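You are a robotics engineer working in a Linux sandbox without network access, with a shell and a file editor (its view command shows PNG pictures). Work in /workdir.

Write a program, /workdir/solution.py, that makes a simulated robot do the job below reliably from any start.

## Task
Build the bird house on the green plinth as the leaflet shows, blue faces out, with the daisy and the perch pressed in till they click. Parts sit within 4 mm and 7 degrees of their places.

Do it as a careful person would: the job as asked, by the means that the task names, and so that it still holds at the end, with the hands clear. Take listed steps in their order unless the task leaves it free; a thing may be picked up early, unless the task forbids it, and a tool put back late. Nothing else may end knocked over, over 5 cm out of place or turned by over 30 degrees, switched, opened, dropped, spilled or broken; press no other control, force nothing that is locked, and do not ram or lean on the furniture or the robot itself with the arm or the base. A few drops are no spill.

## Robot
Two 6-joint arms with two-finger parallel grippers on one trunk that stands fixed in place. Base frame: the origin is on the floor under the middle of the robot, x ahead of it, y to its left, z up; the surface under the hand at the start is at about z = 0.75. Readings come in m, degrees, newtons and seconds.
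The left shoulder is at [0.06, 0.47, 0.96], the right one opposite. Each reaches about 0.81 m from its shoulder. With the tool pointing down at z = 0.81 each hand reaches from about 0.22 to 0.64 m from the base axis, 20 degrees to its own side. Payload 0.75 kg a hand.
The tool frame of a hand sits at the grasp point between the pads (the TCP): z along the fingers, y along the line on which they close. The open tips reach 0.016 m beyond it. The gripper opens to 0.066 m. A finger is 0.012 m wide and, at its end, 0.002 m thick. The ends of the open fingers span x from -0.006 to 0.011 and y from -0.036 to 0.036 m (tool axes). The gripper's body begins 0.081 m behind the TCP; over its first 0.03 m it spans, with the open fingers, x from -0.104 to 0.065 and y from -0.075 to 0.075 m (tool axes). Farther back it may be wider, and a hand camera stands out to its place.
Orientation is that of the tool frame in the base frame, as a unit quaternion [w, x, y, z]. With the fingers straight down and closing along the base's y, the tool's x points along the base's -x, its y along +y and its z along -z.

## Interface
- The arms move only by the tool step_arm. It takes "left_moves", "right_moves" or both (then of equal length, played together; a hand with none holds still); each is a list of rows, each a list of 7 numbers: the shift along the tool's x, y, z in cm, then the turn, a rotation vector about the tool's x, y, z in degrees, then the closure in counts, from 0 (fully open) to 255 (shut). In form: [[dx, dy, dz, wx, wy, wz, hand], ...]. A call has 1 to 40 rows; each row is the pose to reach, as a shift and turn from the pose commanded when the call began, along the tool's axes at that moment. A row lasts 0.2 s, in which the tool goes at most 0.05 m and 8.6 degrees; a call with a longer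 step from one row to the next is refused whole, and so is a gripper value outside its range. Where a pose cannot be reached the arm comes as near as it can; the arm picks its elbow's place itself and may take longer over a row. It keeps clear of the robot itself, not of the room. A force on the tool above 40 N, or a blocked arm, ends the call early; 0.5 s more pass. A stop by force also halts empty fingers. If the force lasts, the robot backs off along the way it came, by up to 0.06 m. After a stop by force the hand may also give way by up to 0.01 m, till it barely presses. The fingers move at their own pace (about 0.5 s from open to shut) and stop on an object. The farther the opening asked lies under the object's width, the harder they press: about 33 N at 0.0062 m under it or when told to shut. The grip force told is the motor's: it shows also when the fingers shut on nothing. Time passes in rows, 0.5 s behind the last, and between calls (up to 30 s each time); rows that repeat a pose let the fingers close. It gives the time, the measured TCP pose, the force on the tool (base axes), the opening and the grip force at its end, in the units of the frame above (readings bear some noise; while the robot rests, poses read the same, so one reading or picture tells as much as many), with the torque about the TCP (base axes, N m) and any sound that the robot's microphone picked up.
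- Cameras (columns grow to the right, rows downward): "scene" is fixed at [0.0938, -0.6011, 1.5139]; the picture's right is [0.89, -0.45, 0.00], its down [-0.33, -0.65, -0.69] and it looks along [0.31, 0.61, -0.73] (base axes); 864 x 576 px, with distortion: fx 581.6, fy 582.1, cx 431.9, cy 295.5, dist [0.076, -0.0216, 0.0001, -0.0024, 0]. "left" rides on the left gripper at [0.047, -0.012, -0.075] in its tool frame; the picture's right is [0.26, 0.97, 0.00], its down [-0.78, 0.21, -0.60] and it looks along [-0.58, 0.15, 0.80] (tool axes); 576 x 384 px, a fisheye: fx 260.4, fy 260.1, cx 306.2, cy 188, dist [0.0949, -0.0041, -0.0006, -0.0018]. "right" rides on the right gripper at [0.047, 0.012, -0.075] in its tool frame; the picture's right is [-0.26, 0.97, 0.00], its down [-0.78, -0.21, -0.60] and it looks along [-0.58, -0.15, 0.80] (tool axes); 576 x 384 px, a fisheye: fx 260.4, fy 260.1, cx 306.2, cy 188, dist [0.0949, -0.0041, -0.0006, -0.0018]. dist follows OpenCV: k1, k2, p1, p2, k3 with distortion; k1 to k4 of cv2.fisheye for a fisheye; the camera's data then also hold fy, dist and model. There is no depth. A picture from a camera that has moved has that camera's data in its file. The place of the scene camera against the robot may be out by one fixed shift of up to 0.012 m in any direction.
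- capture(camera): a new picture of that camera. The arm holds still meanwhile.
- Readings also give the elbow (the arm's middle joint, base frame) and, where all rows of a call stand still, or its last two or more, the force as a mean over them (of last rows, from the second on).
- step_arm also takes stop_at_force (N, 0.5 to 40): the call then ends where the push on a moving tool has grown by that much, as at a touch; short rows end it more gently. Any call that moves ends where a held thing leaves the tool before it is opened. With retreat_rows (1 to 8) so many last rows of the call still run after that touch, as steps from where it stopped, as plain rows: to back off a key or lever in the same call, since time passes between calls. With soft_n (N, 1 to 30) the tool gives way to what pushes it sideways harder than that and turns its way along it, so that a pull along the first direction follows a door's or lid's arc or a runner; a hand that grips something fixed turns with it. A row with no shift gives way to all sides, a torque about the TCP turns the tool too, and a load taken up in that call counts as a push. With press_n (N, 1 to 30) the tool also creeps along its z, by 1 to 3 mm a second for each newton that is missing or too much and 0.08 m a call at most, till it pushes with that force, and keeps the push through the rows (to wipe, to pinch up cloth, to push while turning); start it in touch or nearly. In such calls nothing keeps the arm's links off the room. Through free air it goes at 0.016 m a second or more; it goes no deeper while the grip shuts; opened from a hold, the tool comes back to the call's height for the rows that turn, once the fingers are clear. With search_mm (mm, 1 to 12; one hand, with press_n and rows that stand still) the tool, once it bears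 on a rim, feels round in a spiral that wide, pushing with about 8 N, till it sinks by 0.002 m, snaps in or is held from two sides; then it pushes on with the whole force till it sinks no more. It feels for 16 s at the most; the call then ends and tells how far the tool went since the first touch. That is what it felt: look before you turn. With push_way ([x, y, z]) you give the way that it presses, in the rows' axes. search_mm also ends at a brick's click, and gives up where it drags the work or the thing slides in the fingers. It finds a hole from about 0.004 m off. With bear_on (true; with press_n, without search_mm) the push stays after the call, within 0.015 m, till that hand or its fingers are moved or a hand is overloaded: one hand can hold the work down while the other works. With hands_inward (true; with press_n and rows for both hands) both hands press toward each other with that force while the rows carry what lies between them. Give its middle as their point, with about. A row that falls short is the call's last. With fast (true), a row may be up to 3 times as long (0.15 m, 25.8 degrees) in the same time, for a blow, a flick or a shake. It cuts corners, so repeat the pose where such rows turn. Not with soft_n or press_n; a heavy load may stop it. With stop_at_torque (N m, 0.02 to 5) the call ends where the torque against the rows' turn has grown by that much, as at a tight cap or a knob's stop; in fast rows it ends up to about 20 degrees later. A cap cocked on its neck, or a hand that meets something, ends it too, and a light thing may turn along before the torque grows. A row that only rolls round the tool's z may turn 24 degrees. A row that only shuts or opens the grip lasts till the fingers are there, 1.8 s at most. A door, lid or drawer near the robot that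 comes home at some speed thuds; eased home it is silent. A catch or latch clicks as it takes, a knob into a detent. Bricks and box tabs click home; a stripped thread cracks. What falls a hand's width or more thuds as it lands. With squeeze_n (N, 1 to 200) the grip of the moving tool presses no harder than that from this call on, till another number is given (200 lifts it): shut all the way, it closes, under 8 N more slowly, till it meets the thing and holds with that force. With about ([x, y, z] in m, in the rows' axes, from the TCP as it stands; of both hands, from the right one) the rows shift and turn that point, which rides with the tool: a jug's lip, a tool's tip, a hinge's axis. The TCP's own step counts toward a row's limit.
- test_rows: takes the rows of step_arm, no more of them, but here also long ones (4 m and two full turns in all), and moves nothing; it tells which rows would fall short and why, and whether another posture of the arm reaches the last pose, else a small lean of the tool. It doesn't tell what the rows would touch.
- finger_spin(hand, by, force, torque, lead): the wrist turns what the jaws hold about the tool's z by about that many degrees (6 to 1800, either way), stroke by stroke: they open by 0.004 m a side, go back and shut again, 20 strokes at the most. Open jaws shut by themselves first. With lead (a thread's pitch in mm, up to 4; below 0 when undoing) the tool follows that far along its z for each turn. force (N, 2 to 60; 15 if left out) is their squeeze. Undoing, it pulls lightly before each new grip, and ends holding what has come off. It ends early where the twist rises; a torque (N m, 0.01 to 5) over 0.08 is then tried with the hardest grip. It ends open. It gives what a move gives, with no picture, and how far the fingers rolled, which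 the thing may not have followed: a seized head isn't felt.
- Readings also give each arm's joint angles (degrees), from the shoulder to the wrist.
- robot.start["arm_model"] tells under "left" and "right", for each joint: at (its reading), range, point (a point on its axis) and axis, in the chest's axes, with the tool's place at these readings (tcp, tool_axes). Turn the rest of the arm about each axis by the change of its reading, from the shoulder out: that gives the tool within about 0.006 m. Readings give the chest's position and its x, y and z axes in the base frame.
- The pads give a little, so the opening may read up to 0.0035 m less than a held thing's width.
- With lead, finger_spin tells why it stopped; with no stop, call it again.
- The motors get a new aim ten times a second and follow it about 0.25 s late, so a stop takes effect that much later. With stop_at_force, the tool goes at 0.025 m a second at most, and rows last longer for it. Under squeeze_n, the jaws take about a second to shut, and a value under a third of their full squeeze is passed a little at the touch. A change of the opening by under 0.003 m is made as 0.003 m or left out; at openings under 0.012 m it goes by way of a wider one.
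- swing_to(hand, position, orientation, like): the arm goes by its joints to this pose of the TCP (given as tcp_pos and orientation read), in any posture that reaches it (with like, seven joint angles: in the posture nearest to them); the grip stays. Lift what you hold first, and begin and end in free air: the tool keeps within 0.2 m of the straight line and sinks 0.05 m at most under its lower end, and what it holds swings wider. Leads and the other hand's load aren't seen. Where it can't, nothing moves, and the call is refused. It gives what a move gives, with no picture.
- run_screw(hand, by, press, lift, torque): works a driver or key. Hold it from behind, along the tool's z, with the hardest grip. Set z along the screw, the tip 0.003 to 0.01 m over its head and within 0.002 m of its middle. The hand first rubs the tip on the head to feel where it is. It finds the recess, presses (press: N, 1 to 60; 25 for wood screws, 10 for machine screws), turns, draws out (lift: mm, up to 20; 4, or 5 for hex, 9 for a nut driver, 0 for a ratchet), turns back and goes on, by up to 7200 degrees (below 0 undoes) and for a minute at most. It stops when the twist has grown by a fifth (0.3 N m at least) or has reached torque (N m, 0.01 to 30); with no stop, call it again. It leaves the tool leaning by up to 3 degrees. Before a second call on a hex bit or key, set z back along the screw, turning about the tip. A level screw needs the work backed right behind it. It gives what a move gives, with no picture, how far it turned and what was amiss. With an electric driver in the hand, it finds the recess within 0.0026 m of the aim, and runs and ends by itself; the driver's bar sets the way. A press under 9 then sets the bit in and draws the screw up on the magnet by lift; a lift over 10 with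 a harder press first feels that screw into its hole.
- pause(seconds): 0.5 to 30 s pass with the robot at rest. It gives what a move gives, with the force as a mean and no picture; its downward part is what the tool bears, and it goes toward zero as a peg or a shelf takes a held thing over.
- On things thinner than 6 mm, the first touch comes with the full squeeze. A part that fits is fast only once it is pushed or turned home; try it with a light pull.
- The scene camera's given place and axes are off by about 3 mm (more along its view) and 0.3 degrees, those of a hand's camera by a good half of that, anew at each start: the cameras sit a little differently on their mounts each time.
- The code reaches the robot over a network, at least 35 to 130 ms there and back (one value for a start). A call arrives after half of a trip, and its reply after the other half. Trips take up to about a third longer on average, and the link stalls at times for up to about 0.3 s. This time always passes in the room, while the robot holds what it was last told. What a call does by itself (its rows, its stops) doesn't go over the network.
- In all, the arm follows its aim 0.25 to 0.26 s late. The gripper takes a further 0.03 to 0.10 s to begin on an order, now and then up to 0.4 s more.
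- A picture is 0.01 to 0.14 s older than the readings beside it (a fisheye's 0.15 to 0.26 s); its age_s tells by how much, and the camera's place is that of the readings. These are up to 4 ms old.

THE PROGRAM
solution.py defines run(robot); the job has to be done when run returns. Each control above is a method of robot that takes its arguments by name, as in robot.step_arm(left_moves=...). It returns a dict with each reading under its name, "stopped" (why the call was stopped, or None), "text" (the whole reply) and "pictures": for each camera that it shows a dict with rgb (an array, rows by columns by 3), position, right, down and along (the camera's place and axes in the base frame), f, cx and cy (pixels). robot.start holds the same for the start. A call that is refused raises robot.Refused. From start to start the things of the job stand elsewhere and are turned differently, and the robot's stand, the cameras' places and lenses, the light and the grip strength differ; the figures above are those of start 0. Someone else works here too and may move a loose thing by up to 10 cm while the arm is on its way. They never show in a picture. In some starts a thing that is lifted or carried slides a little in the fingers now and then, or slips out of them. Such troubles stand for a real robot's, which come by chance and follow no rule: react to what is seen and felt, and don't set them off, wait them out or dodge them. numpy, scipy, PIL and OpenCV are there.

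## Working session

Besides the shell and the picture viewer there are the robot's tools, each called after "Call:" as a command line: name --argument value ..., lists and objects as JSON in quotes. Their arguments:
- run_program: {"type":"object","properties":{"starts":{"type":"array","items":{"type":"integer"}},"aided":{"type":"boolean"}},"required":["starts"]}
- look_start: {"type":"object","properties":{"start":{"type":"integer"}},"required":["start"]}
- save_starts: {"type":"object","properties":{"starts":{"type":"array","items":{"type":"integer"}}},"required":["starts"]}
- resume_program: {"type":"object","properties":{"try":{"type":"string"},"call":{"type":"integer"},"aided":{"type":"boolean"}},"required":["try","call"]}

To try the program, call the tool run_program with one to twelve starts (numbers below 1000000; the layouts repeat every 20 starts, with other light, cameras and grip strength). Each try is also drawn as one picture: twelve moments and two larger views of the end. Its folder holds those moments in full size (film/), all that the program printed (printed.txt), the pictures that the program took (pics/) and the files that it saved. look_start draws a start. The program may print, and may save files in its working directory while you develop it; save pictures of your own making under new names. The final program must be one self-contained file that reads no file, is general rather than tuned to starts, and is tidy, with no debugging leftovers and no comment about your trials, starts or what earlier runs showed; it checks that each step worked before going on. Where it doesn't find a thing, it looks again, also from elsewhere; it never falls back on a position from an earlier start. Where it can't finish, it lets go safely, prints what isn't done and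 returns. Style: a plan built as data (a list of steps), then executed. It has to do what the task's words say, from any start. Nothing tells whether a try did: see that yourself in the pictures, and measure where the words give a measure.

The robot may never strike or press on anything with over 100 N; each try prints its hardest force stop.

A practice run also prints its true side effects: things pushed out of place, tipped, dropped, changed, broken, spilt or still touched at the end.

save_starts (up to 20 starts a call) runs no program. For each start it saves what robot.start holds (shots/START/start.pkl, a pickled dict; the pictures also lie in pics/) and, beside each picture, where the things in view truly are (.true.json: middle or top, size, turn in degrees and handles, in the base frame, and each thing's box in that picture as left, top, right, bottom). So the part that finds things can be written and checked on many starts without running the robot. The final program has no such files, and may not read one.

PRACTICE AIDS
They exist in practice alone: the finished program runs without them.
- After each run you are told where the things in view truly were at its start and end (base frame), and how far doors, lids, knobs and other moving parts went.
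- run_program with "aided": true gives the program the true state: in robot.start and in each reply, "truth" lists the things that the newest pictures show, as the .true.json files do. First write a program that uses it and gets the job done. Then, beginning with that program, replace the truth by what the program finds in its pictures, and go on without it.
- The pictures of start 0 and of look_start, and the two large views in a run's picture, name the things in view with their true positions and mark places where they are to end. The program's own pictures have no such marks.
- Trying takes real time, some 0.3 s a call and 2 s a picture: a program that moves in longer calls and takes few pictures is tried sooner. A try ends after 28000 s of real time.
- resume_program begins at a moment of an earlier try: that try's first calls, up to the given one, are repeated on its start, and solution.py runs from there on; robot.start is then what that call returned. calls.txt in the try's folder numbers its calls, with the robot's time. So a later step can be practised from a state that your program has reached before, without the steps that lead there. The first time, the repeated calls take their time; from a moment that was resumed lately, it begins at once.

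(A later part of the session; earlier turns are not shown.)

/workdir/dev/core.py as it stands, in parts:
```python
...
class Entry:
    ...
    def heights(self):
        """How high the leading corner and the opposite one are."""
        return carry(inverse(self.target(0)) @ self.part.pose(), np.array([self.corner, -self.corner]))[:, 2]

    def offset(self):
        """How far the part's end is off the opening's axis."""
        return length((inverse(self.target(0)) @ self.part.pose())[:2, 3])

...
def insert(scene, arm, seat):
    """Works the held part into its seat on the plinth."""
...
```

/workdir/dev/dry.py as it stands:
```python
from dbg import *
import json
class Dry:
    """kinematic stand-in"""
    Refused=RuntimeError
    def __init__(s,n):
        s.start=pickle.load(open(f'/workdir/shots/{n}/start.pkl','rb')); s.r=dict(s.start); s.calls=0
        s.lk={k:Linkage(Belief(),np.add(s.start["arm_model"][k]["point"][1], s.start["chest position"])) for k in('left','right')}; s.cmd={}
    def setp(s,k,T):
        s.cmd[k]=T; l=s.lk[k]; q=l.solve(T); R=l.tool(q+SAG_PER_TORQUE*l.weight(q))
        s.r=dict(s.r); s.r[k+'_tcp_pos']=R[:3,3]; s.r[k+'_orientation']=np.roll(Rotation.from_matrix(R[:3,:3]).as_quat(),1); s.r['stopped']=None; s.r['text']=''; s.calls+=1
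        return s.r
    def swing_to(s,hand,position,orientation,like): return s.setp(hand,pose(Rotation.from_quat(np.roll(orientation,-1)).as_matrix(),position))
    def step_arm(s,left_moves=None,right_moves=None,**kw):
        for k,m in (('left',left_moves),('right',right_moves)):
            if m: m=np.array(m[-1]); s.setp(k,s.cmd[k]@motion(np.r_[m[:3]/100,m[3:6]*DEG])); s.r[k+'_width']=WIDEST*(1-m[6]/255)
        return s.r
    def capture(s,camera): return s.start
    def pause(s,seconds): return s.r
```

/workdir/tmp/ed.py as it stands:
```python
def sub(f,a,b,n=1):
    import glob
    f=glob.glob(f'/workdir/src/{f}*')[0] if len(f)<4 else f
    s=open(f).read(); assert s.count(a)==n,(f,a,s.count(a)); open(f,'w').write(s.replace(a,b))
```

```bash
cd /workdir && cat src/80_fitting.py src/82_pressing.py dev/dbg.py dev/exp13.py dev/exp14.py go.sh out.sh build.py
```

```text
# ------------------------------------------------------------------------------------ fitting parts
# The arms are less exact than the fits. So a part goes in tilted, one corner first: that corner is
# pushed into the opening's corner, and the part is then wiggled upright.

@dataclass
class Fit:
    """How a kind of part enters its opening. Pairs are along the part's x and y, in millimetres and degrees."""
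    depth: float
    corner: tuple
    tilt: tuple
    inset: tuple
    sink: float
    wiggle: float


FITS = {
    "post": Fit(20, (11, 11), (8, 8), (3.5, 3.5), 2.6, 2),
    "wall": Fit(95, (43, 3), (0, 12), (0, 2.2), 1.0, 1),
    "plain gable": Fit(95, (43, 3), (3, 12), (1, 2.2), 1.0, 1),
    "drilled gable": Fit(95, (43, 3), (3, 12), (1, 2.2), 1.0, 1),
    "fence": Fit(12, (30, 3), (5, 12), (3, 2.2), 0.9, 1.5),
    "perch": Fit(5, (2.8, 2.8), (9, 9), (1.8, 1.8), 1.4, 3),
    "daisy": Fit(5, (9.2, 9.2), (5, 5), (2.2, 2.2), 2.5, 3),
}
SLIP = spread([1, 0.3, 1], [0.5, 1.5, 0.5])
SLIDE = spread(1.5, 0.7) * LEVEL
PLAY = spread([0.15, 0.15, 0.6], [0.4, 0.4, 0.3])


def unsettle(scene, thing, times=1):
    """Allows for what a touch may have done to a held part, the plinth or a part on it."""
    holders = [arm for arm in scene.arms if arm.load is thing]
    if holders:
        lever = np.clip(length(thing.local[:3, 3] - PAD) / 0.05, 0.3, 1)
        thing.loosen(times * lever * SLIP, holders[0].hand.pose() @ shift(PAD))
    else:
        thing.loosen(times * (SLIDE if thing.kind == "plinth" else PLAY))


def measure(scene, arm, seat, part):
    """Looks anew at the house, a seat's base and a part, with both cameras."""
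    plinth, = scene.all("plinth")
    for thing in dict.fromkeys([plinth, part, *(thing for thing in scene.things if thing.parent is plinth)]):
        unsettle(scene, thing)
    photos = []
    for eye in (scene.other(arm), arm):
        photos.append(photo := scene.observe(eye))
        for thing, times in product(dict.fromkeys([plinth, seat.base, part]), (1, 3, 8)):
            match = photo.matches[thing]
            if match and match.edges > 30 and match.edge_share < 0.65:
                unsettle(scene, thing, times - 1)
                photo.matches[thing] = scene.track(photo.view, eye, thing)
    for thing in (seat.base, part):
        if not any(photo.shows(thing) for photo in photos):
            raise Trouble(f"the {thing.kind} is not where it was")


@dataclass
class Seat:
    """Where a part belongs on another thing."""
    base: Thing
    local: np.ndarray

    def pose(self):
        return self.base.pose() @ self.local


class Entry:
    """The way of a held part into its seat, by one of its corners. Heights count from the seat."""

    def __init__(self, arm, seat, sides):
        self.arm, self.part, self.seat = arm, arm.load, seat
        self.fit = fit = FITS[self.part.kind]
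        self.sides, self.rim = np.array([*sides, 0]), fit.depth * MM
        self.corner, self.inset = (self.sides * [*pair, 0] * MM for pair in (fit.corner, fit.inset))
        self.axis = np.cross(Z, self.sides * [*fit.tilt, 0]) * DEG

    def target(self, height, tilt=0.0, inset=0.0, yaw=0.0):
        return (self.seat.pose() @ shift(height * Z - inset * self.inset)
                @ turn(self.axis, tilt, self.corner) @ turn(Z, yaw * DEG, self.corner))

    def heights(self):
        """How high the leading corner and the opposite one are."""
        return carry(inverse(self.target(0)) @ self.part.pose(), np.array([self.corner, -self.corner]))[:, 2]

    def offset(self):
        """How far the part's end is off the opening's axis."""
        return length((inverse(self.target(0)) @ self.part.pose())[:2, 3])

    def joints(self, poses):
        return self.arm.linkage.solve(np.array(poses) @ inverse(self.part.local))

    def postures(self):
        return self.joints([self.target(self.rim + 0.015, 1, 1), self.target(self.rim, 1),
                            self.target(self.rim), self.target(self.rim / 2), self.target(0)])

    def press(self, poses, sideways, down):
        force = self.sides * np.sign([*self.fit.tilt, 0]) * sideways - down * Z
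        self.arm.press(poses, self.target(0)[:3, :3] @ force, self.corner)

    def wiggle(self, start, end, tilts, sideways, down):
        yaws = self.fit.wiggle * np.array([0.5, 1, 0.5, -0.3, -1, -0.5, 0.3, 0])
        heights, tilts = np.linspace(start, end, 9)[1:], np.linspace(*tilts, 9)[1:]
        self.press([self.target(h, tilt, 0, yaw) for h, tilt, yaw in zip(heights, tilts, yaws)], sideways, down)

    def hover(self):
        arm, grip = self.arm, inverse(self.part.local)
        if self.heights().min() < self.rim + 3 * MM:
            rise = self.target(0)[:3, 2] * (self.rim + 6 * MM - self.heights().min())
            arm.move(shift(rise) @ arm.hand.pose(), 0.005)
        arm.move(self.target(self.rim + 4 * MM, 1, 1) @ grip, 0.005, 1.2 * MM, carry(self.part.local, self.corner[None])[0])

    def enter(self):
        floor = self.rim - self.fit.sink * MM
        for down in (1, 3, 5):
            self.press(between(self.part.pose(), self.target(floor, 1, 1), 3), 0, down)
            if self.heights()[0] < floor + 0.6 * MM:
                break
        for tilts in ((1, 1), (1, 0.66), (0.66, 0.33), (0.33, 0), (0, 0)):
            floor = max(0, min(floor, self.heights()[0] - MM))
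            self.wiggle(floor, floor, tilts, 1, 1)
        self.arm.ease()

    def push_home(self):
        stalls = 0
        while self.heights()[0] > 0.8 * MM and stalls < 3:
            height = self.heights()[0]
            step = min(height, np.clip(0.7 * (self.rim - height), 0.003, 0.012))
            if stalls:
                self.wiggle(height, height - min(step, 0.003), (0, 0), 0, 1 + 3 * stalls)
            else:
                self.press([self.target(h) for h in np.linspace(height, height - step, 4)[1:]], 0, 2)
            stalls = stalls + 1 if height - self.heights()[0] < 0.3 * min(step, 0.004) else 0
        self.arm.ease()


def approach(scene, arm, seat):
    """Brings the held part before its opening. Gives the corners by which it can go in, the handiest first."""
    ways = [Entry(arm, seat, sides) for sides in product((1, -1), repeat=2)]
    room = Passage(arm, scene.fixtures(), arm.opening)
    costs = [strain(way.postures()).max() + 4 * np.exp(-room.gaps(way.postures()[:2]).min().clip(-0.1) / 0.004) for way in ways]
    ways = [ways[i] for i in np.argsort(costs) if costs[i] < min(costs) + 1.5]
    if not ways:
        raise Trouble(f"the {arm.load.kind} cannot be tilted over its place")
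    scene.go(arm, ways[0].joints([ways[0].target(ways[0].rim + 0.02, 1, 1)])[0])
    return ways


def swept(ways):
    """The room that the working arm needs for these entries."""
    arm = ways[0].arm
    room = [piece for way in ways for joints in way.postures() for piece in arm.linkage.pieces(joints, arm.opening + SLACK)[:5]]
    return room + [(arm.load.shape, ways[0].target(height)) for height in (0, ways[0].rim + 0.015)]


def watch(scene, entry, reserved, before):
    """Brings the free hand's camera to the opening, out of the working arm's way."""
    arm = entry.arm
    corners = level(rectangle(0, 0, *np.multiply(entry.fit.corner, 2) + 2), -1) * MM
    places = carry(np.array([entry.target(entry.rim + 3 * MM), entry.part.pose()]), corners).reshape(-1, 3)
    distance = 0.11 + 2 * length(entry.corner)
    before.append(scene.face(scene.other(arm), places.mean(0), distance, [entry.part], before, places, reserved, steep=0))


def insert(scene, arm, seat):
    """Works the held part into its seat on the plinth."""
    ways, before = approach(scene, arm, seat), []
    for attempt in range(12):
        entry = ways[attempt % len(ways)]
        if attempt % 3 == 0:
            watch(scene, entry, swept(ways), before)
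            measure(scene, arm, seat, arm.load)
        entry.hover()
        entry.enter()
        measure(scene, arm, seat, arm.load)
        if entry.heights().max() < entry.rim - 1.5 * MM:
            entry.push_home()
            measure(scene, arm, seat, arm.load)
            if entry.heights().max() < 2.5 * MM:
                return
    raise Trouble(f"the {arm.load.kind} does not go in")


def leave(scene, arm, seat):
    """Lets go of a part in its seat, and sees that it stays."""
    part = arm.load
    part.put(seat.base, seat.pose(), spread(0.4, 0.7))
    let_go(arm, arm.opening + PAD_GIVE)
    measure(scene, arm, seat, part)
# ---------------------------------------------------------------------------------------- push fits
# The house is too light to stand against the push. So the free hand takes a gable by its top, bears
# down on it and pushes back.

PUSHES = range(6, 31, 3)


def counter(push):
    """The force of the steadying hand against a push."""
    return -24 * Z - 0.45 * push


def steadying(scene, entry):
    """A gable, and a (grip, width) by which the free hand can hold it.

    The robot keeps the arms' commands apart, and these lie well beyond the hands when they push.
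    """
    arm, holder, push = entry.arm, scene.other(entry.arm), -24 * entry.target(0)[:3, 2]
    give = arm.give(arm.joints(), push, entry.target(0)[:3, 3])
    reserved = [piece for share in (0, 0.5, 1) for piece in arm.linkage.pieces(arm.joints() + share * give, arm.opening)[:5]]
    options = []
    for gable in scene.all("drilled gable") + scene.all("plain gable"):
        grips = GRIPS[gable.kind]
        costs = holding_costs(scene.fixtures(gable), holder, grips.poses, grips.widths, gable.pose()[None]) + grips.costs
        for index in zip(*np.nonzero(np.isfinite(costs))):
            hands, width = gable.pose() @ rising(grips.poses[index], 0, -STANDOFF), grips.widths[index]
            joints = holder.linkage.solve(hands)
            pushing = joints[0] + holder.give(joints[0], counter(push), hands[0, :3, 3])
            if Passage(holder, arm.pieces(), openings(width)).gaps(joints).min() > 0.01:
                gap = Passage(holder, reserved, width).gaps(np.array([joints[0], pushing])).min()
                options.append((costs[index] + 6 * np.exp(-gap / 0.012), gable, (grips.poses[index], width)))
    if not options:
        raise Trouble(f"the {holder.name} hand finds no place to hold the house")
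    return min(options, key=lambda option: option[0])[1:]


def press_home(scene, entry):
    """Pushes harder step by step, and tells whether the part was heard to click."""
    arm, holder, (plinth,), heard = entry.arm, scene.other(entry.arm), scene.all("plinth"), scene.clicks
    way, start = -entry.target(0)[:3, 2], entry.heights().mean()

    def push(force):
        arm.press([entry.part.pose() @ shift(-MM * Z)] * 2, force * way, np.zeros(3))

    gable, hold = steadying(scene, entry)
    pinch(scene, holder, gable, hold)
    stand = holder.hand.pose() @ shift(PAD)
    with suppress(Trouble):
        for force in PUSHES:
            holder.bear(counter(force * way))
            push(force)
            if scene.clicks > heard or start - entry.heights().mean() > 0.022:
                break
        holder.bear(counter(force / 3 * way))
        push(force / 3)
    arm.ease()
    slid = (holder.hand.pose() @ shift(PAD) - stand)[:3, 3] * [1, 1, 0]
    plinth.put(scene.table, shift(slid) @ plinth.pose(), SLIDE)
    let_go(holder, hold[1])
    return scene.clicks > heard


def press_in(scene, arm, seat):
    """Centres the held part in its hole in the gable, and presses it in till it clicks."""
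    ways, before, pushes = approach(scene, arm, seat), [], 0

    def look():
        watch(scene, ways[0], swept(ways), before)
        measure(scene, arm, seat, arm.load)

    look()
    for attempt in range(12):
        entry = ways[attempt % len(ways)]
        if attempt % 3 == 0:
            look()
        entry.hover()
        entry.enter()
        measure(scene, arm, seat, arm.load)
        if entry.offset() < (1 + 0.1 * attempt) * MM and entry.heights().max() < entry.rim + MM:
            if press_home(scene, entry):
                return
            if (pushes := pushes + 1) == 4:
                break
            look()
    raise Trouble(f"the {arm.load.kind} does not click in")
import pickle, numpy as np, cv2
from core import *
np.set_printoptions(precision=2,suppress=True,linewidth=200)
def load(run):
    f=open(run+'/log.pkl','rb'); L=[]
    while True:
        try: L.append(pickle.load(f))
        except (EOFError,pickle.UnpicklingError): return L
class Fake:
    def __init__(s,start): s.start=start
def wire(im,view,shape,M,col,sc):
    for pl in shape.solids:
        V=[]
        from itertools import combinations
        n=len(pl)
        if n>16: continue
        for c in combinations(range(n),3):
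            A=pl[list(c),:3]
            if abs(np.linalg.det(A))>1e-4:
                p=np.linalg.solve(A,-pl[list(c),3])
                if (pl[:,:3]@p+pl[:,3]).max()<1e-6: V.append((p,set(np.nonzero(abs(pl[:,:3]@p+pl[:,3])<1e-6)[0])))
        for (p,a),(q,b) in combinations(V,2):
            if len(a&b)>=2:
                P=carry(M,np.linspace(p,q,30))
                if P[:,2].min()>-0.02: cv2.polylines(im,[np.int32(((view.project(P)+.5)*sc-.5)*8)],False,col,1,cv2.LINE_AA,3)
def overlay(scene,view,arm,sc=2,things=None,hands=False):
    im=cv2.resize(np.uint8(view.rgb[...,::-1]),None,fx=sc,fy=sc,interpolation=cv2.INTER_CUBIC)
    eye=inverse(arm.camera.pose())
    for t in things or scene.things:
        if not t.known: continue
        M=eye@t.pose(); P,_=view.outline(t.shape,M,scene.screens(arm,t),gap=3)
        for u in view.project(carry(M,P)): cv2.circle(im,tuple(np.int32(((u+.5)*sc-.5)*8).tolist()),5,(0,0,255),-1,cv2.LINE_AA,3)
    if hands:
        for a in scene.arms:
            for sh,T in (a.pieces()[1:3] if a is arm else a.pieces()): wire(im,view,sh,eye@T,(0,255,0),sc)
    return im
def P(x,y,z,yaw): return shift([x,y,z])@turn(Z,yaw*DEG)
def setup0(scene):
    flat=spread([1,1,.05],[.02,.02,.5])
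    def add(k,par,T,s): t=scene.add(k); t.put(par,T,s); return t
    pl=add('plinth',None,P(.429,.044,.75,-77),flat); bl=add('left board',None,P(.423,.336,.75,-84),flat); br=add('right board',None,P(.432,-.233,.75,-90),flat)
    for (x,y),yaw in zip(POST_RACK,(0,90,0,-90)): add('post',bl,bl.pose()@P(x*MM,y*MM,.013,yaw),spread(.3,.7))
    for (x,y),k in zip(PANEL_RACK,('wall','wall','drilled gable','plain gable')): add(k,bl,bl.pose()@P(x*MM,y*MM,.013,0),spread(.5,[2.5,.2,.5]))
    for x,y in FENCE_RACK: add('fence',br,br.pose()@P(x*MM,y*MM,.013,0),spread(.5,[2.5,.2,.5]))
    add('roof',br,P(.452,-.173,.759,-90),flat); add('daisy',br,P(.364,-.285,.759,-90),flat*[1,1,1,1,1,20])
    add('perch',br,P(.351,-.373,.767,79+180)@turn(X,90*DEG)@shift([0,0,-.0245]),spread(1,[1,1,0.1]))
def replay(L,scene,cb):
    for i,(n,kw,r) in enumerate(L):
        if 'left_tcp_pos' in r and i:
            for a in scene.arms: a.note(r)
        for a in scene.arms:
            if a.name in r['pictures']: cb(i,a,View(r['pictures'][a.name],a.cast),r['pictures'][a.name])
class Log:
    def __init__(s,robot): s.robot=robot; s.start=robot.start; s.Refused=robot.Refused; s.f=open('log.pkl','wb'); pickle.dump(('start',{},robot.start),s.f); s.n=0
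    def __getattr__(s,n):
        def f(**kw):
            r=getattr(s.robot,n)(**kw); s.n+=1; pickle.dump((n,kw,r),s.f); s.f.flush()
            for line in r['text'].split('\n'):
                if any(w in line for w in('sound','click','thud','stopped','heard','out of reach')): say(f'[{s.n}] >>>',line)
            return r
        return f
import core, time
OUT=[None]
def say(*a):
    if OUT[0] is None: OUT[0]=open('out.txt','w')
    print(*a,file=OUT[0],flush=True)
def report(sc):
    for t in sc.things:
        if t.known:
            T=t.pose(); say(f'  {t.kind:14s}',(t.middle()*1e3).round(1),f'yaw {heading(T)/DEG:.1f} z-axis',T[:3,2].round(2))
def trace(robot):
    o=Scene.observe
    def observe(s,arm,things=None):
        p=o(s,arm,things); say(f'[{robot.n}] {arm.name[0]} pic',' '.join(f"{t.kind.replace(' ','')[:6]}:{m.edges}/{m.edge_share:.2f}{'' if m.good else f'!{m.colour_share:.1f}'}" for t,m in p.matches.items() if m and m.edges>14)); return p
    Scene.observe=observe
    se=core.search
    def search(sc,t,*a,**k):
        t0=time.time(); r=se(sc,t,*a,**k); say(f'[{robot.n}] search {t.kind} {time.time()-t0:.0f}s',[(round(float(s),1),len(f),(carry(f[0],t.shape.middle[None])[0]*1e3).round().tolist()) for s,f in r[:3]]); return r
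    core.search=search
def save(sc,name):
    robot=sc.robot; sc.robot=None
    pickle.dump(sc,open(name,'wb')); sc.robot=robot
def resume(robot,name):
    robot=Log(robot); trace(robot); sc=pickle.load(open(name,'rb')); sc.robot=robot
    for t in sc.things: t.shape=SHAPES[t.kind]
    sc.clicks=getattr(sc,'clicks',0)
    import re; robot.n=int(re.findall(r'state(\d+)',name)[0]); return sc
def rel(T):
    t=twist(T); return f'{(t[:3]*1e3).round(2)}mm {(t[3:]/DEG).round(2)}deg'
def snap(sc,arm,name,things=None):
    p=sc.observe(arm); cv2.imwrite(f'{name}.png',overlay(sc,p.view,arm,things=things)); return p
GAB=at(0,-35,26)
SEATS=[('post',at(-50,65,6,-90)),('post',at(50,65,6,180)),('post',at(-50,-35,6,0)),('post',at(50,-35,6,90)),
('wall',at(-50,15,26,-90)),('wall',at(50,15,26,90)),('plain gable',at(0,65,26,180)),('drilled gable',GAB),
('perch',GAB@at(0,2,25)@UPRIGHT),('daisy',GAB@at(0,2,70)@UPRIGHT),('fence',at(-56,-71,14)),('fence',at(56,-71,14)),('roof',at(0,15,107))]
def where(e):
    M=inverse(e.target(0))@e.part.pose(); p=(carry(M,e.corner[None])[0]-e.corner)*1e3; p[2]-=e.fit.depth
    return f'{p.round(1)}{(twist(M)[3:]/DEG).round(1)}'.replace('  ',' ').replace('[ ','[')
def trace_fit(robot,detail=False):
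    def wrap(name):
        o=getattr(Entry,name)
        def f(s,*a,**k):
            r=o(s,*a,**k); LAST[0]=s; say(f'[{robot.n}]   {name}',s.sides[:2] if name=='hover' else '',where(s)); return r
        setattr(Entry,name,f)
    for n in ('hover','enter','push_home')+(('press',) if detail else ()): wrap(n)
    pr=Arm.press
    def press(s,poses,force,point):
        pr(s,poses,force,point)
        if length(force)>2.9 and not point.any():
            R=LAST[0].target(0)[:3,:3]; o=s.scene.other(s)
            say(f'[{robot.n}]    F {length(force):.0f}',where(LAST[0]),(s.reply[s.name+'_ft_force']@R).round(0),(o.reply[o.name+'_ft_force']@R).round(0),(o.hand.pose()[:3,3]@R*1e3).round(1))
    Arm.press=press
    st=core.steadying
    def steadying(sc,e):
        g,h=st(sc,e); say('  steady',g.kind,desc(h)); return g,h
    core.steadying=steadying
    m=core.measure
    def measure(sc,arm,seat,part):
        pl=sc.all('plinth')[0]; b=part.local.copy(); p0=pl.pose(); m(sc,arm,seat,part)
        d=twist(shift(-PAD)@part.local@inverse(b)@shift(PAD))
        say(f'[{robot.n}]   seen',where(LAST[0]) if LAST[0] and LAST[0].part is part else '',f'slip {(d[:3]*1e3).round(1)}{(d[3:]/DEG).round(1)} plinth {(twist(inverse(p0)@pl.pose())[[0,1,5]]*[1e3,1e3,57.3]).round(1)}',rel(inverse(GAB)@seat.base.local) if seat.base is not pl else '')
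    core.measure=measure
LAST=[None]
def desc(h):
    g=h[0]; p=(g@np.r_[PAD,1])[:3]*1e3
    return f'{np.degrees(np.arccos(-g[2,2])):.0f}deg@{p.round()}'

def seat_of(sc,i):
    kind,T=SEATS[i]; pl=sc.all('plinth')[0]
    return Seat(sc.all('drilled gable')[0],inverse(GAB)@T) if kind in('perch','daisy') else Seat(pl,T)
def fetch(sc,i):
    kind=SEATS[i][0]; seat=seat_of(sc,i); d=FITS[kind].depth*MM if kind in FITS else .03; pl=sc.all('plinth')[0]
    track=rising(seat.pose(),0,d/2,d+.012)
    w=way_from_table(sc,[t for t in sc.all(kind) if t.parent is not pl],track); say(f'=== {kind} way {w.cost:.1f}',w.arm.name,desc(w.hold),w.next_hold and desc(w.next_hold))
    pick_up(sc,w); arm=w.arm; say('in hand vs plan',rel(w.hold[0]@w.part.local),arm.opening)
    save(sc,f'state{sc.robot.n}.pkl')
    while (w:=way_from_hand(sc,arm,track)).next_hold:
        say('hand over',desc(w.next_hold)); hand_over(sc,w); arm=sc.other(arm); say('in hand vs plan',rel(w.next_hold[0]@w.part.local),arm.opening)
    say(f'[{sc.robot.n}] cost {w.cost:.1f}'); save(sc,f'state{sc.robot.n}.pkl')
    return arm,Seat(seat.base,seat.local@w.symmetry)
from dbg import *
STATE,FIRST,LAST_='/workdir/runs/029_start0/state601.pkl',8,10
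def run(robot):
    sc=resume(robot,STATE); robot=sc.robot; trace_fit(robot); pl=sc.all('plinth')[0]
    for i in range(FIRST,LAST_):
        held=[a for a in sc.arms if a.load]
        if held:
            arm=held[0]; seat=seat_of(sc,i); seat=Seat(seat.base,seat.local@way_from_hand(sc,arm,rising(seat.pose(),0,.017)).symmetry)
        else: arm,seat=fetch(sc,i)
        part=arm.load
        (press_in if part.kind in('perch','daisy') else insert)(sc,arm,seat); save(sc,f'state{robot.n}.pkl')
        leave(sc,arm,seat); say('final',rel(inverse(seat.pose())@part.pose())); snap(sc,arm,f'end{i}'); save(sc,f'state{robot.n}.pkl')
from dbg import *
STATE,FIRST,LAST_='/workdir/runs/029_start0/state601.pkl',8,9
def run(robot):
    sc=resume(robot,STATE); robot=sc.robot
    arm=[a for a in sc.arms if a.load][0]; o=sc.other(arm); part=arm.load; before=[]; out=[]
    for i in range(9):
        pl=carry(part.pose(),part.shape.spots[::3])
        before.append(sc.face(o,part.middle(),.075,[part],before,pl,steep=0))
        for e in (o,arm)[:1+(i==8)]:
            p=sc.observe(e); out.append((p.view,inverse(e.camera.pose())@arm.hand.pose(),sc.screens(e,part),e.name))
    pickle.dump((out,part.local),open('views.pkl','wb'))
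#!/bin/bash
# go.sh RUN CALL FIRST LAST [exp] : point the dev experiment at a saved state
e=${5:-exp9}
sed -i "s#^STATE,FIRST,LAST_=.*#STATE,FIRST,LAST_='$(ls -d /workdir/runs/$1*)/state$2.pkl',$3,$4#" /workdir/dev/$e.py
cd /workdir && ./build.py dev $e && python3 -c "
import sys; sys.path.insert(0,'dev'); import $e"
#!/bin/bash
# out.sh RUN [keep-pattern]: out.txt with picture lines cut down to the named kinds
f=$(ls -d /workdir/runs/$1*|head -1)/out.txt
if [ -z "$2" ]; then grep -v ' pic ' $f; else python3 - "$f" "$2" <<'P'
import sys,re
for l in open(sys.argv[1]):
    l=l.rstrip()
    if ' pic ' in l or l.endswith(' pic'):
        w=l.split(); l=' '.join(w[:3]+[x for x in w[3:] if re.match(sys.argv[2],x)])
    print(l)
P
fi | cut -c1-150
#!/usr/bin/env python3
# build.py            -> dev/core.py only
# build.py final      -> solution.py = core
# build.py dev NAME   -> solution.py = stub that runs dev/NAME.py
import sys, glob
text = "\n\n".join(open(f).read().strip("\n") + "\n" for f in sorted(glob.glob("/workdir/src/*.py")))
open("/workdir/dev/core.py", "w").write(text)
if sys.argv[1:] == ["final"]:
    open("/workdir/solution.py", "w").write(text)
elif sys.argv[1:2] == ["dev"]:
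    open("/workdir/solution.py", "w").write(f"import sys; sys.path.insert(0,'/workdir/dev')\nfrom {sys.argv[2]} import run\n")
print(text.count("\n"), "lines")
```

```bash
cd /workdir && ls runs/036*/ | head -30; cat tmp/p7.py tmp/p4.py dev/truth.py; cat tmp/ed.py
```

```text
calls.txt
end8.png
end9.png
film
film.png
log.pkl
out.txt
pics
printed.txt
solution.py
state651.pkl
state660.pkl
state674.pkl
state759.pkl
state768.pkl
import sys,time; sys.path.insert(0,'dev')
from truth import *
for n in map(int,sys.argv[1:]):
    sc=true_scene(n); pl=sc.all('plinth')[0]; p0=pl.pose(); t0=time.time(); goal=best_stand(sc); t1=time.time()-t0; out=[]
    ob=[(t.shape,t.pose()) for t in sc.things if t is not pl]
    g=clearance([(pl.shape,shift(.004*Z)@on_table(sc,*goal[:2,3],turning(heading(p0),heading(goal))))],ob,-FAR)*1e3+3.2
    for k in range(6):
        start=pl.pose(); way,angle=apart(start,goal)
        if way<.012 and angle<6*DEG: break
        turns=on_table(sc,*goal[:2,3],turning(heading(start),heading(goal)))
        arm,hold,track=stroke(sc,pl,np.r_[[start],between(start,turns[0],int(way/.01)+1),turns]); pl.put(sc.table,track[-1],spread(.1,.1)); out.append(arm.name[0]+desc(hold)[:2]+f'>{heading(track[-1])/DEG:.0f}')
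    s=f'{n:2d} ({p0[0,3]:.2f} {p0[1,3]:+.2f} {heading(p0)/DEG:4.0f})->({goal[0,3]:.2f} {goal[1,3]:+.2f} {heading(goal)/DEG:3.0f}) g{g.min():.0f},{g[-1]:.0f} {t1:.0f}s {out} '
    for k,T in SEATS:
        parts=[t for t in sc.all(k) if t.parent is not pl]; d=FITS[k].depth*MM if k in FITS else .03
        w=way_from_table(sc,parts,rising(pl.pose()@T,0,d/2,d+.012))
        if w.part is None: s+=k[:2]+':NONE '; parts[0].put(pl,pl.pose()@T,spread(.1,.1)); continue
        s+=f"{k[:2]}{w.cost:.0f}{w.arm.name[0]}"+('E' if k=='fence' and w.hold[1]>.05 else '')+('>' if w.next_hold else '')+' '
        w.part.put(pl,pl.pose()@T,spread(.1,.1))
    print(s.replace("'",''),flush=True)
import sys,time; sys.path.insert(0,'dev')
from truth import *
import core
f=lambda v:''.join('.' if not np.isfinite(x) else str(min(9,round(x))) for x in v)
def setup(n,I):
    sc=true_scene(n); pl=sc.all('plinth')[0]
    try: goal=pickle.load(open(f'tmp/goal{n}.pkl','rb'))
    except OSError: goal=best_stand(sc); pickle.dump(goal,open(f'tmp/goal{n}.pkl','wb'))
    pl.put(sc.table,goal,spread(.1,.1))
    for k,T in SEATS[:I]: [t for t in sc.all(k) if t.parent is not pl][0].put(pl,pl.pose()@T,spread(.1,.1))
    return sc,pl
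if __name__=='__main__':
  I=int(sys.argv[1]); kind=SEATS[I][0]; G=GRIPS[kind]; d=FITS[kind].depth*MM
  pts=(G.poses[:,0]@np.r_[TIP if kind in('perch','daisy') else PAD,1])[:,:3]*1e3; key=[(tuple(p.round().astype(int).tolist()),round(w*1e3)) for p,w in zip(pts,G.widths[:,0])]; keys=list(dict.fromkeys(key))
  lean=np.degrees(np.arctan2(np.cross(G.poses[:,0,:3,2],-Z)@(Y if kind=='fence' else X)+0,-G.poses[:,0,2,2])); lean=np.where(G.widths[:,0]>.055,np.degrees(np.arctan2(np.cross(G.poses[:,0,:3,2],-Z)@X,-G.poses[:,0,2,2])),lean).round()
  def show(v): return ' '.join(f(v[[i for i in range(len(key)) if key[i]==k]]) for k in keys)
  print([(k,[int(lean[i]) for i in range(len(key)) if key[i]==k][::2]) for k in keys])
  for n in map(int,sys.argv[2:]):
    sc,pl=setup(n,I); track=rising(pl.pose()@SEATS[I][1],0,d/2,d+.012)
    for a in sc.arms:
        for part in [t for t in sc.all(kind) if t.parent is not pl]:
            pk=holding_costs(sc.fixtures(part),a,G.poses,G.widths,lifting(part)).min(1)
            if np.isfinite(pk).any(): print(f'{n:2d}',a.name[0],'pick',show(pk))
        v=seating_costs(sc,a,part,track)
        if np.isfinite(v).any(): print(f'{n:2d}',a.name[0],'seat',show(v))
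from dbg import *
import json
from dry import Dry
def things_of(n):
    T={}
    for cam in ('scene','left','right'):
        for t in json.load(open(f'/workdir/shots/{n}/pics/000_{cam}.true.json'))['things']: T[(t['name'],tuple(t['centre']))]=t
    return list(T.values())
def true_scene(n):
    sc=Scene(Dry(n)); sc.unseen=[]; TT=things_of(n); s=spread(.3,.2)
    def get(name): return [t for t in TT if name in t['name']]
    def add(k,par,T): t=sc.add(k); t.put(par,T,s); return t
    def flat(t,z=.75): return P(*t['centre'][:2],z,t['yaw'])
    add('plinth',sc.table,flat(get('plinth')[0]))
    w=sorted(get('side wall'),key=lambda t:t['centre'][0])[0]
    bl=add('left board',sc.table,flat(w)@inverse(at(*PANEL_RACK[0],0)))
    br=add('right board',sc.table,flat([t for t in get('parts board') if t['centre'][1]<0][0]))
    for xy,yaw in zip(POST_RACK,(0,90,0,-90)): add('post',bl,bl.pose()@at(*xy,13,yaw))
    for xy,k in zip(PANEL_RACK,PANELS): add(k,bl,bl.pose()@at(*xy,13))
    for xy in FENCE_RACK: add('fence',br,br.pose()@at(*xy,13))
    add('roof',sc.table,flat(get('roof')[0],.759))
    d=get('daisy')[0]; add('daisy',sc.table,flat(d,.759))
    p=get('perch')[0]
    add('perch',sc.table,P(*p['centre'],p['yaw']+180)@turn(X,p['tilt']*DEG)@shift([0,0,-.0245]))
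    c=br.pose()[:3,3]
    lf=get('lealeaf') or [t for t in TT if 'leaflet' in t['name'] and 'yaw' in t and t['centre'][2]>.85]
    add('leaflet',sc.table,P(*(np.array(lf[0]['centre'][:2]) if lf else c[:2]+[.225,.045]),.75,-90)@shift([0,.004,0]))
    add('lamp',sc.table,P(c[0]+.157,c[1]-.28,.75,-90))
    for a in sc.arms:
        T=a.linkage.tool(a.holding(PARKED)); a.command=T; a.note(sc.robot.setp(a.name,T))
    return sc
def sub(f,a,b,n=1):
    import glob
    f=glob.glob(f'/workdir/src/{f}*')[0] if len(f)<4 else f
    s=open(f).read(); assert s.count(a)==n,(f,a,s.count(a)); open(f,'w').write(s.replace(a,b))
```

```bash
cd /workdir && cat src/30_vision.py
```

```text
# ------------------------------------------------------------------------------------------ vision

# Each paint's mean and spread of (log red/green, log blue/green), under neutral light.
PAINTS = {GREEN: (-0.10, -0.43, 0.08, 0.16), BLUE: (-0.09, 0.0, 0.08, 0.10), RED: (0.50, -0.20, 0.14, 0.10),
          YELLOW: (0.20, -1.05, 0.10, 0.32), WHITE: (0.08, -0.13, 0.07, 0.10), WOOD: (0.22, -0.35, 0.08, 0.12)}
TABLE_HUE = (0.10, -0.21)
TONES = np.float32([[0.33, 0.33, 0.33], [0.9, -0.9, 0], [0.45, 0.45, -0.9]])
IMAGE_CIRCLE = 298


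def camera_reading(picture):
    u, _, v = np.linalg.svd(np.c_[picture["right"], picture["down"], picture["along"]])
    return pose(u @ v, picture["position"])


@dataclass
class Match:
    """A shape fitted to a picture: its pose before the camera, and how well the picture bears it out."""
    pose: np.ndarray
    information: np.ndarray
    gradient: np.ndarray
    edges: int
    edge_share: float
    colour_share: float
    score: float

    @property
    def good(self):
        return self.edges >= 15 and self.edge_share > 0.5 and self.colour_share > max(0.2, min(0.4, 1.05 - self.edge_share))


class View:
    """One picture of a hand's fisheye camera. All poses here are in the camera's frame.

    The cast is the light's hue. If it is not known, the picture is taken to be mostly table top.
    """

    def __init__(self, picture, cast=None):
        self.picture, self.rgb = picture, picture["rgb"].astype(np.float32)
        self.size = np.array(self.rgb.shape[1::-1])
        self.focal = np.array([picture["f"], picture["fy"]])
        self.centre = np.array([picture["cx"], picture["cy"]])
        self.lens = np.array(picture["dist"], float)
        self.tones = self.rgb @ TONES.T
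        logs = np.log(cv2.GaussianBlur(self.rgb, (0, 0), 1) + 4)
        self.hues = logs[..., [0, 2]] - logs[..., [1]]
        lit = (self.rgb.min(-1) > 80) & (self.rgb.max(-1) < 253)
        self.cast = cast = np.median(self.hues[lit], axis=0) - TABLE_HUE if cast is None else cast
        self.paints = np.array([np.exp(-0.5 * (((self.hues - cast - p[:2]) / p[2:]) ** 2).sum(-1) / 2.5)
                                for p in map(np.array, PAINTS.values())]) * (self.rgb.max(-1) > 55)
        self.paints = np.r_[self.paints, [np.clip(1.6 - self.rgb.max(-1) / 150, 0, 1)]]
        self.slopes = None

    def project(self, points):
        radius = np.hypot(points[..., 0], points[..., 1]) + 1e-9
        angle = np.minimum(np.arctan2(radius, points[..., 2]), 1.5)
        bent = angle * np.polyval([*self.lens[::-1], 1], angle * angle)
        return points[..., :2] * (bent / radius)[..., None] * self.focal + self.centre

    def rays(self, pixels):
        plane = (pixels - self.centre) / self.focal
        angles = np.linspace(0, 1.5, 300)
        angle = np.interp(length(plane), angles * np.polyval([*self.lens[::-1], 1], angles ** 2), angles)
        return np.concatenate([unit(plane) * np.sin(angle)[..., None], np.cos(angle)[..., None]], -1)

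    def shows(self, pixels):
        framed = ((pixels > 3) & (pixels < self.size - 4)).all(-1)
        return framed & (length(pixels - self.centre) < IMAGE_CIRCLE)

    def cells(self, pixels):
        u, v = np.moveaxis(np.clip(np.rint(pixels).astype(int), 0, self.size - 1), -1, 0)
        return v, u

    def visible(self, points, screens):
        """Which points show in the picture. Screens are (shape, pose, growth) of what may hide them."""
        clear = self.shows(self.project(points))
        for shape, M, grown in screens:
            local = inverse(M)
            which = np.nonzero(clear)[0]
            rays, middle = points[which], carry(M, shape.middle[None])[0]
            nearest = rays * np.clip(rays @ middle / (rays * rays).sum(1), 0, 1)[:, None]
            which = which[length(nearest - middle) < shape.radius + grown]
            if len(which):
                clear[which] = shape.depth(local[:3, 3], points[which] @ local[:3, :3].T, grown) > 1
        return clear

    def outline(self, shape, M, screens, gap=4):
        """Points on the visible edges, `gap` pixels apart, and the edges that they lie on."""
        toward = unit(inverse(M)[:3, 3] - (shape.start + shape.end) / 2)
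        facing_1, facing_2 = (shape.normal_1 * toward).sum(1), (shape.normal_2 * toward).sum(1)
        rim = (facing_1 > 0) != (facing_2 > 0)
        crease = (np.minimum(facing_1, facing_2) > 0.12) & (shape.kind != ROUNDED)
        span = length(self.project(carry(M, shape.start)) - self.project(carry(M, shape.end))).clip(0, 600)
        counts = np.diff(np.floor(np.cumsum(span * (rim | crease)) / gap), prepend=0).astype(int)
        edges = np.repeat(np.arange(len(counts)), counts)
        part = (np.arange(len(edges)) - (np.cumsum(counts) - counts)[edges] + 0.5) / counts[edges]
        points = shape.start[edges] + (shape.end - shape.start)[edges] * part[:, None]
        seen = self.visible(carry(M, points), screens + [(shape, M, -0.3 * MM)])
        return points[seen], edges[seen]

    def patches(self, shape, M, screens):
        """The visible spots' pixels and paints."""
        front = (unit(inverse(M)[:3, 3] - shape.spots) * shape.spot_normals).sum(1) > 0.2
        points = carry(M, shape.spots[front])
        seen = self.visible(points, screens + [(shape, M, -0.3 * MM)])
        return self.cells(self.project(points[seen])), shape.colours[front][seen]

    def offsets(self, pixels, normals, stripe, reach):
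        """How far along its normal each point lies from the likeliest edge, and that edge's weight."""
        steps = np.arange(-np.ceil(reach) - 2, np.ceil(reach) + 2.1, 0.5)
        profile = 0
        for side in (-1.3, 0, 1.3):
            grid = (pixels + side * normals[:, ::-1] * [1, -1])[:, None] + steps[:, None] * normals[:, None]
            profile = profile + cv2.remap(self.tones, np.float32(grid), None, cv2.INTER_LINEAR,
                                          borderMode=cv2.BORDER_REPLICATE) / 3
        slope = length(profile[:, 5:-1] + profile[:, 4:-2] - profile[:, 2:-4] - profile[:, 1:-5]) / 2
        groove = profile[:, :-6, 0] + profile[:, 6:, 0] - 2 * profile[:, 3:-3, 0]
        strength = np.where(stripe[:, None], groove, slope)
        before, here, after, steps = strength[:, :-2], strength[:, 1:-1], strength[:, 2:], steps[4:-4]
        peaks = (here > before) & (here >= after) & (here > 5)
        liking = peaks * np.minimum(here, 25) * np.exp(-(steps / reach) ** 2)
        best = np.arange(len(pixels)), liking.argmax(1)
        bend = np.minimum(before[best] - 2 * here[best] + after[best], -1e-6)
        offset = steps[best[1]] + 0.25 * (before[best] - after[best]) / bend
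        return offset * peaks[best], np.minimum(here[best] / 20, 1) * peaks[best]

    def fit(self, shape, M, expected, covariance, screens, reaches, gap=4):
        """Moves a shape from pose M onto the picture's edges, weighing what was expected of it."""
        prior = np.linalg.inv(covariance)
        for reach in reaches:
            points, edges = self.outline(shape, M, screens, gap)
            if len(points) < 8:
                return Match(M, 0 * prior, np.zeros(6), len(points), 0, 0, 0)
            pixels = self.project(carry(M, points))
            moves = np.stack([self.project(carry(M, points + 1e-5 * e)) - pixels for e in (X, Y, Z)], -1) / 1e-5
            along = unit((moves @ (shape.end - shape.start)[edges, :, None])[..., 0])
            normals = along[:, ::-1] * [1, -1]
            across = (normals[:, None] @ moves)[:, 0]
            rows = np.c_[across, np.cross(points, across) * [1, 1, not shape.round]]
            offset, weight = self.offsets(pixels, normals, shape.kind[edges] == STRIPE, reach)
            shared = 0.15 ** 2 + (0.08 * MM * length(across)) ** 2
            alike = len(edges) / 2 if shape.size < 0.04 else np.bincount(edges)[edges]
            weight = weight / (0.35 ** 2 + alike * shared)
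            astray, step = twist(inverse(expected) @ M), np.zeros(6)
            for tolerance in reach * np.array([0.8, 0.4, 0.25, 0.25]):
                trust = weight / (1 + ((offset - rows @ step) / tolerance) ** 2) ** 2
                information, gradient = rows.T @ (rows * trust[:, None]), rows.T @ (trust * offset)
                step = np.linalg.solve(information + prior, gradient - prior @ astray)
            M = M @ motion(step)
        hits = (weight > 0) * np.exp(-((offset - rows @ step) / 1.1) ** 4)
        share = np.average(hits, weights=np.bincount(edges)[edges] ** -0.5)
        cells, colours = self.patches(shape, M, screens)
        colour = self.paints[(colours, *cells)].mean() if len(colours) >= 3 else 0.5
        astray = twist(inverse(expected) @ M)
        score = (share + 0.6 * colour - 0.75) * np.sqrt(len(hits)) - 0.03 * astray @ prior @ astray
        return Match(M, information, gradient - information @ step, len(hits), share, colour, score)

    def depth_map(self, screens):
        """The distance to the nearest screen, for every fourth pixel."""
        grid = np.stack(np.meshgrid(*(np.arange(2, n, 4.0) for n in self.size)), -1)
        rays = self.rays(grid).reshape(-1, 3)
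        depth = np.where(self.shows(grid).ravel(), np.inf, 0)
        for shape, M, grown in screens:
            local, middle = inverse(M), carry(M, shape.middle[None])[0]
            near = length(rays * np.maximum(rays @ middle, 0)[:, None] - middle) < shape.radius + grown
            met = shape.depth(local[:3, 3], rays[near] @ local[:3, :3].T, grown)
            depth[near] = np.minimum(depth[near], met)
        return depth.reshape(grid.shape[:2])

    def edge_maps(self):
        """For eight directions, how plainly an edge runs across that direction near each pixel."""
        if self.slopes is None:
            smooth = cv2.GaussianBlur(self.tones, (0, 0), 1)
            dx, dy = cv2.Sobel(smooth, -1, 1, 0) / 4, cv2.Sobel(smooth, -1, 0, 1) / 4
            slopes = np.array([length(dx * c + dy * s) for c, s in np.float32(circle(0, 0, 1, 16)[:8])])
            top = slopes.max(0) + 1e-3
            self.slopes = np.array([cv2.GaussianBlur((s / top) ** 6 * np.minimum(top / 15, 1), (0, 0), 1.5)
                                    for s in slopes])
            self.slopes -= 0.5 * self.slopes.mean(0)
        return self.slopes

    def rate(self, shape, poses, depth, spots, marks):
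        """A quick score for each of many poses, from so many of the spots and edges that face the camera."""
        eyes = inverse(poses)[:, :3, 3]

        def facing(points, normals):
            return eyes @ normals.T > (points * normals).sum(1)

        def drawn(weights, count):
            total = np.cumsum(weights + 1e-9).reshape(weights.shape)
            aims = total[:, -1:] - (weights + 1e-9).sum(1, keepdims=True) * (np.arange(count) + 0.5) / count
            return np.searchsorted(total.ravel(), aims) % weights.shape[1]

        def look_up(points):
            points = carry(poses, points).astype(np.float32)
            pixels = self.project(points)
            v, u = self.cells(pixels)
            return pixels, (v, u), self.shows(pixels) & (length(points) < depth[v // 4, u // 4] + 4 * MM)

        some = np.random.default_rng(0).permutation(len(shape.spots))[:4 * spots]
        pick = some[drawn(facing(shape.spots[some], shape.spot_normals[some]), spots)]
        _, cells, seen = look_up(shape.spots[pick])
        score = np.where(seen, self.paints[(shape.colours[pick], *cells)], 0.4).mean(1)
        if not marks:
            return score
        spans = shape.end - shape.start
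        one, two = facing(shape.start, shape.normal_1), facing(shape.start, shape.normal_2)
        pick = drawn(((one != two) + 0.5 * (one & two & (shape.kind == SHARP))) * np.sqrt(length(spans)), marks)
        points = shape.start[pick] + spans[pick] * (np.arange(marks)[:, None] * 0.618 % 0.8 + 0.1)
        pixels, cells, seen = look_up(points)
        along = look_up(points + 3e-4 * unit(spans)[pick])[0] - pixels
        direction = np.rint(np.arctan2(along[..., 0], -along[..., 1]) * 8 / np.pi).astype(int) % 8
        return 0.6 * score + 1.5 * np.where(seen, self.edge_maps()[(direction, *cells)], 0.1).mean(1)


def shortlist(shape, poses, sights, count, gap, scatter=None):
    """The best few of many poses, a gap apart from one another. A sight is (view, base in camera, screens).

    Scatter takes poses and gives others near them, by which the best ones are bettered.
    """
    depths = [view.depth_map(screens) for view, _, screens in sights]

    def scores(poses, *effort):
        return np.concatenate([sum(view.rate(shape, eye @ chunk, depth, *effort) for (view, eye, _), depth in zip(sights, depths))
                               for chunk in np.array_split(poses, len(poses) // 2000 + 1)])

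    while len(poses) > 2500:
        marks = min(60, 800000 // len(poses))
        ranking = np.argsort(-scores(poses, max(6, marks // 2), marks * (marks >= 8)))
        poses = poses[ranking[:min(70000, len(poses) // 5)]]
    poses = poses[np.argsort(-scores(poses, 40, 80))]
    corners = carry(poses, shape.middle + 0.6 * shape.size * np.r_[np.eye(3), -np.eye(3)])
    chosen = []
    while len(poses) and len(chosen) < count:
        chosen.append(poses[0])
        other = length(corners - corners[0]).max(1) > gap
        poses, corners = poses[other], corners[other]
    chosen = np.array(chosen)
    for _ in range(2 if scatter else 0):
        near = np.concatenate([chosen[:, None], scatter(np.repeat(chosen, 60, 0)).reshape(-1, 60, 4, 4)], 1)
        chosen = near[np.arange(len(near)), scores(near.reshape(-1, 4, 4), 24, 60).reshape(len(near), -1).argmax(1)]
    return chosen
```

```bash
cd /workdir && python3 - <<'E'
import sys; sys.path.insert(0,'tmp')
from ed import sub
sub('80','''    "daisy": Fit(5, (9.2, 9.2), (5, 5), (2.2, 2.2), 2.5, 3),
''','''    "daisy": Fit(5, (9.2, 9.2), (5, 5), (2.2, 2.2), 2.5, 3),
    "roof": Fit(6, (50, 50), (0, 0), (0, 0), 5, 0.5),
''')
sub('80','''            if entry.heights().max() < 2.5 * MM:''','''            if entry.heights().max() < 2.5 * MM and entry.offset() < 2 * MM:''')
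E
./go.sh 036 768 10 13 exp13
```

```text
1994 lines
```

Call:
resume_program --try "036_start0" --call 768 --aided true

```text
start 0: the program ran to its end; ended at 1838 s after 270 calls; force stops 0; side effects: none; picture: runs/037_start0/film.png
truly, at the start (base frame, m): bird house plinth middle [0.429, 0.044, 0.763], turned -77.0 degrees; grooved post middle [0.388, 0.292, 0.82], turned -84.0 degrees; grooved post middle [0.467, 0.3, 0.82], turned 6.0 degrees; grooved post middle [0.394, 0.227, 0.82], turned -84.0 degrees; grooved post middle [0.474, 0.236, 0.82], turned -174.0 degrees; side wall middle [0.343, 0.408, 0.81], turned -84.0 degrees; side wall middle [0.391, 0.413, 0.81], turned -84.0 degrees; drilled gable middle [0.442, 0.418, 0.841], turned -84.0 degrees; plain gable middle [0.487, 0.423, 0.841], turned -84.0 degrees; picket fence middle [0.438, -0.333, 0.792], turned -90.0 degrees; picket fence middle [0.491, -0.333, 0.792], turned -90.0 degrees; pitched roof middle [0.452, -0.173, 0.809], turned -90.0 degrees; daisy ring middle [0.364, -0.285, 0.767], turned -90.0 degrees; perch peg middle [0.351, -0.373, 0.767], turned 79.0 degrees; parts board middle [0.432, -0.233, 0.761], turned -90.0 degrees; leaflet middle [0.65, -0.19, 0.883], turned -90.0 degrees
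truly, at the end (base frame, m): bird house plinth middle [0.447, 0.052, 0.763], turned -75.0 degrees; grooved post middle [0.523, 0.021, 0.814], turned 105.0 degrees; grooved post middle [0.399, 0.091, 0.814], turned -75.0 degrees; grooved post middle [0.426, -0.006, 0.814], turned 15.0 degrees; side wall middle [0.474, 0.007, 0.823], turned 15.0 degrees; drilled gable middle [0.412, 0.042, 0.854], turned -75.0 degrees; picket fence middle [0.363, 0.087, 0.785], turned 105.0 degrees; picket fence middle [0.393, -0.021, 0.785], turned -74.0 degrees; pitched roof middle [0.458, 0.054, 0.909], turned -75.0 degrees; daisy ring middle [0.405, 0.04, 0.847], turned -75.0 degrees; perch peg middle [0.39, 0.036, 0.802], turned -2.0 degrees; parts board middle [0.423, 0.336, 0.765], turned -84.0 degrees; leaflet middle [0.651, -0.19, 0.883], turned -90.0 degrees; parts board middle [0.432, -0.233, 0.761], turned -90.0 degrees; wide three-petal cone middle [0.782, 0.146, 0.768], its own corners [[0.747, 0.18, 0.766], [0.755, 0.107, 0.759], [0.773, 0.107, 0.78], [0.808, 0.152, 0.753]], 49% lying open; narrow three-petal cone middle [0.779, 0.064, 0.777], its own corners [[0.753, 0.093, 0.752], [0.767, 0.026, 0.752], [0.804, 0.036, 0.752], [0.81, 0.091, 0.751]], 67% lying open
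truly, parts that move: thirty second key slides from 0 (shut) to 2 (open) mm: -0 at the start, -0 to -0 on the way, -0 at the end
```

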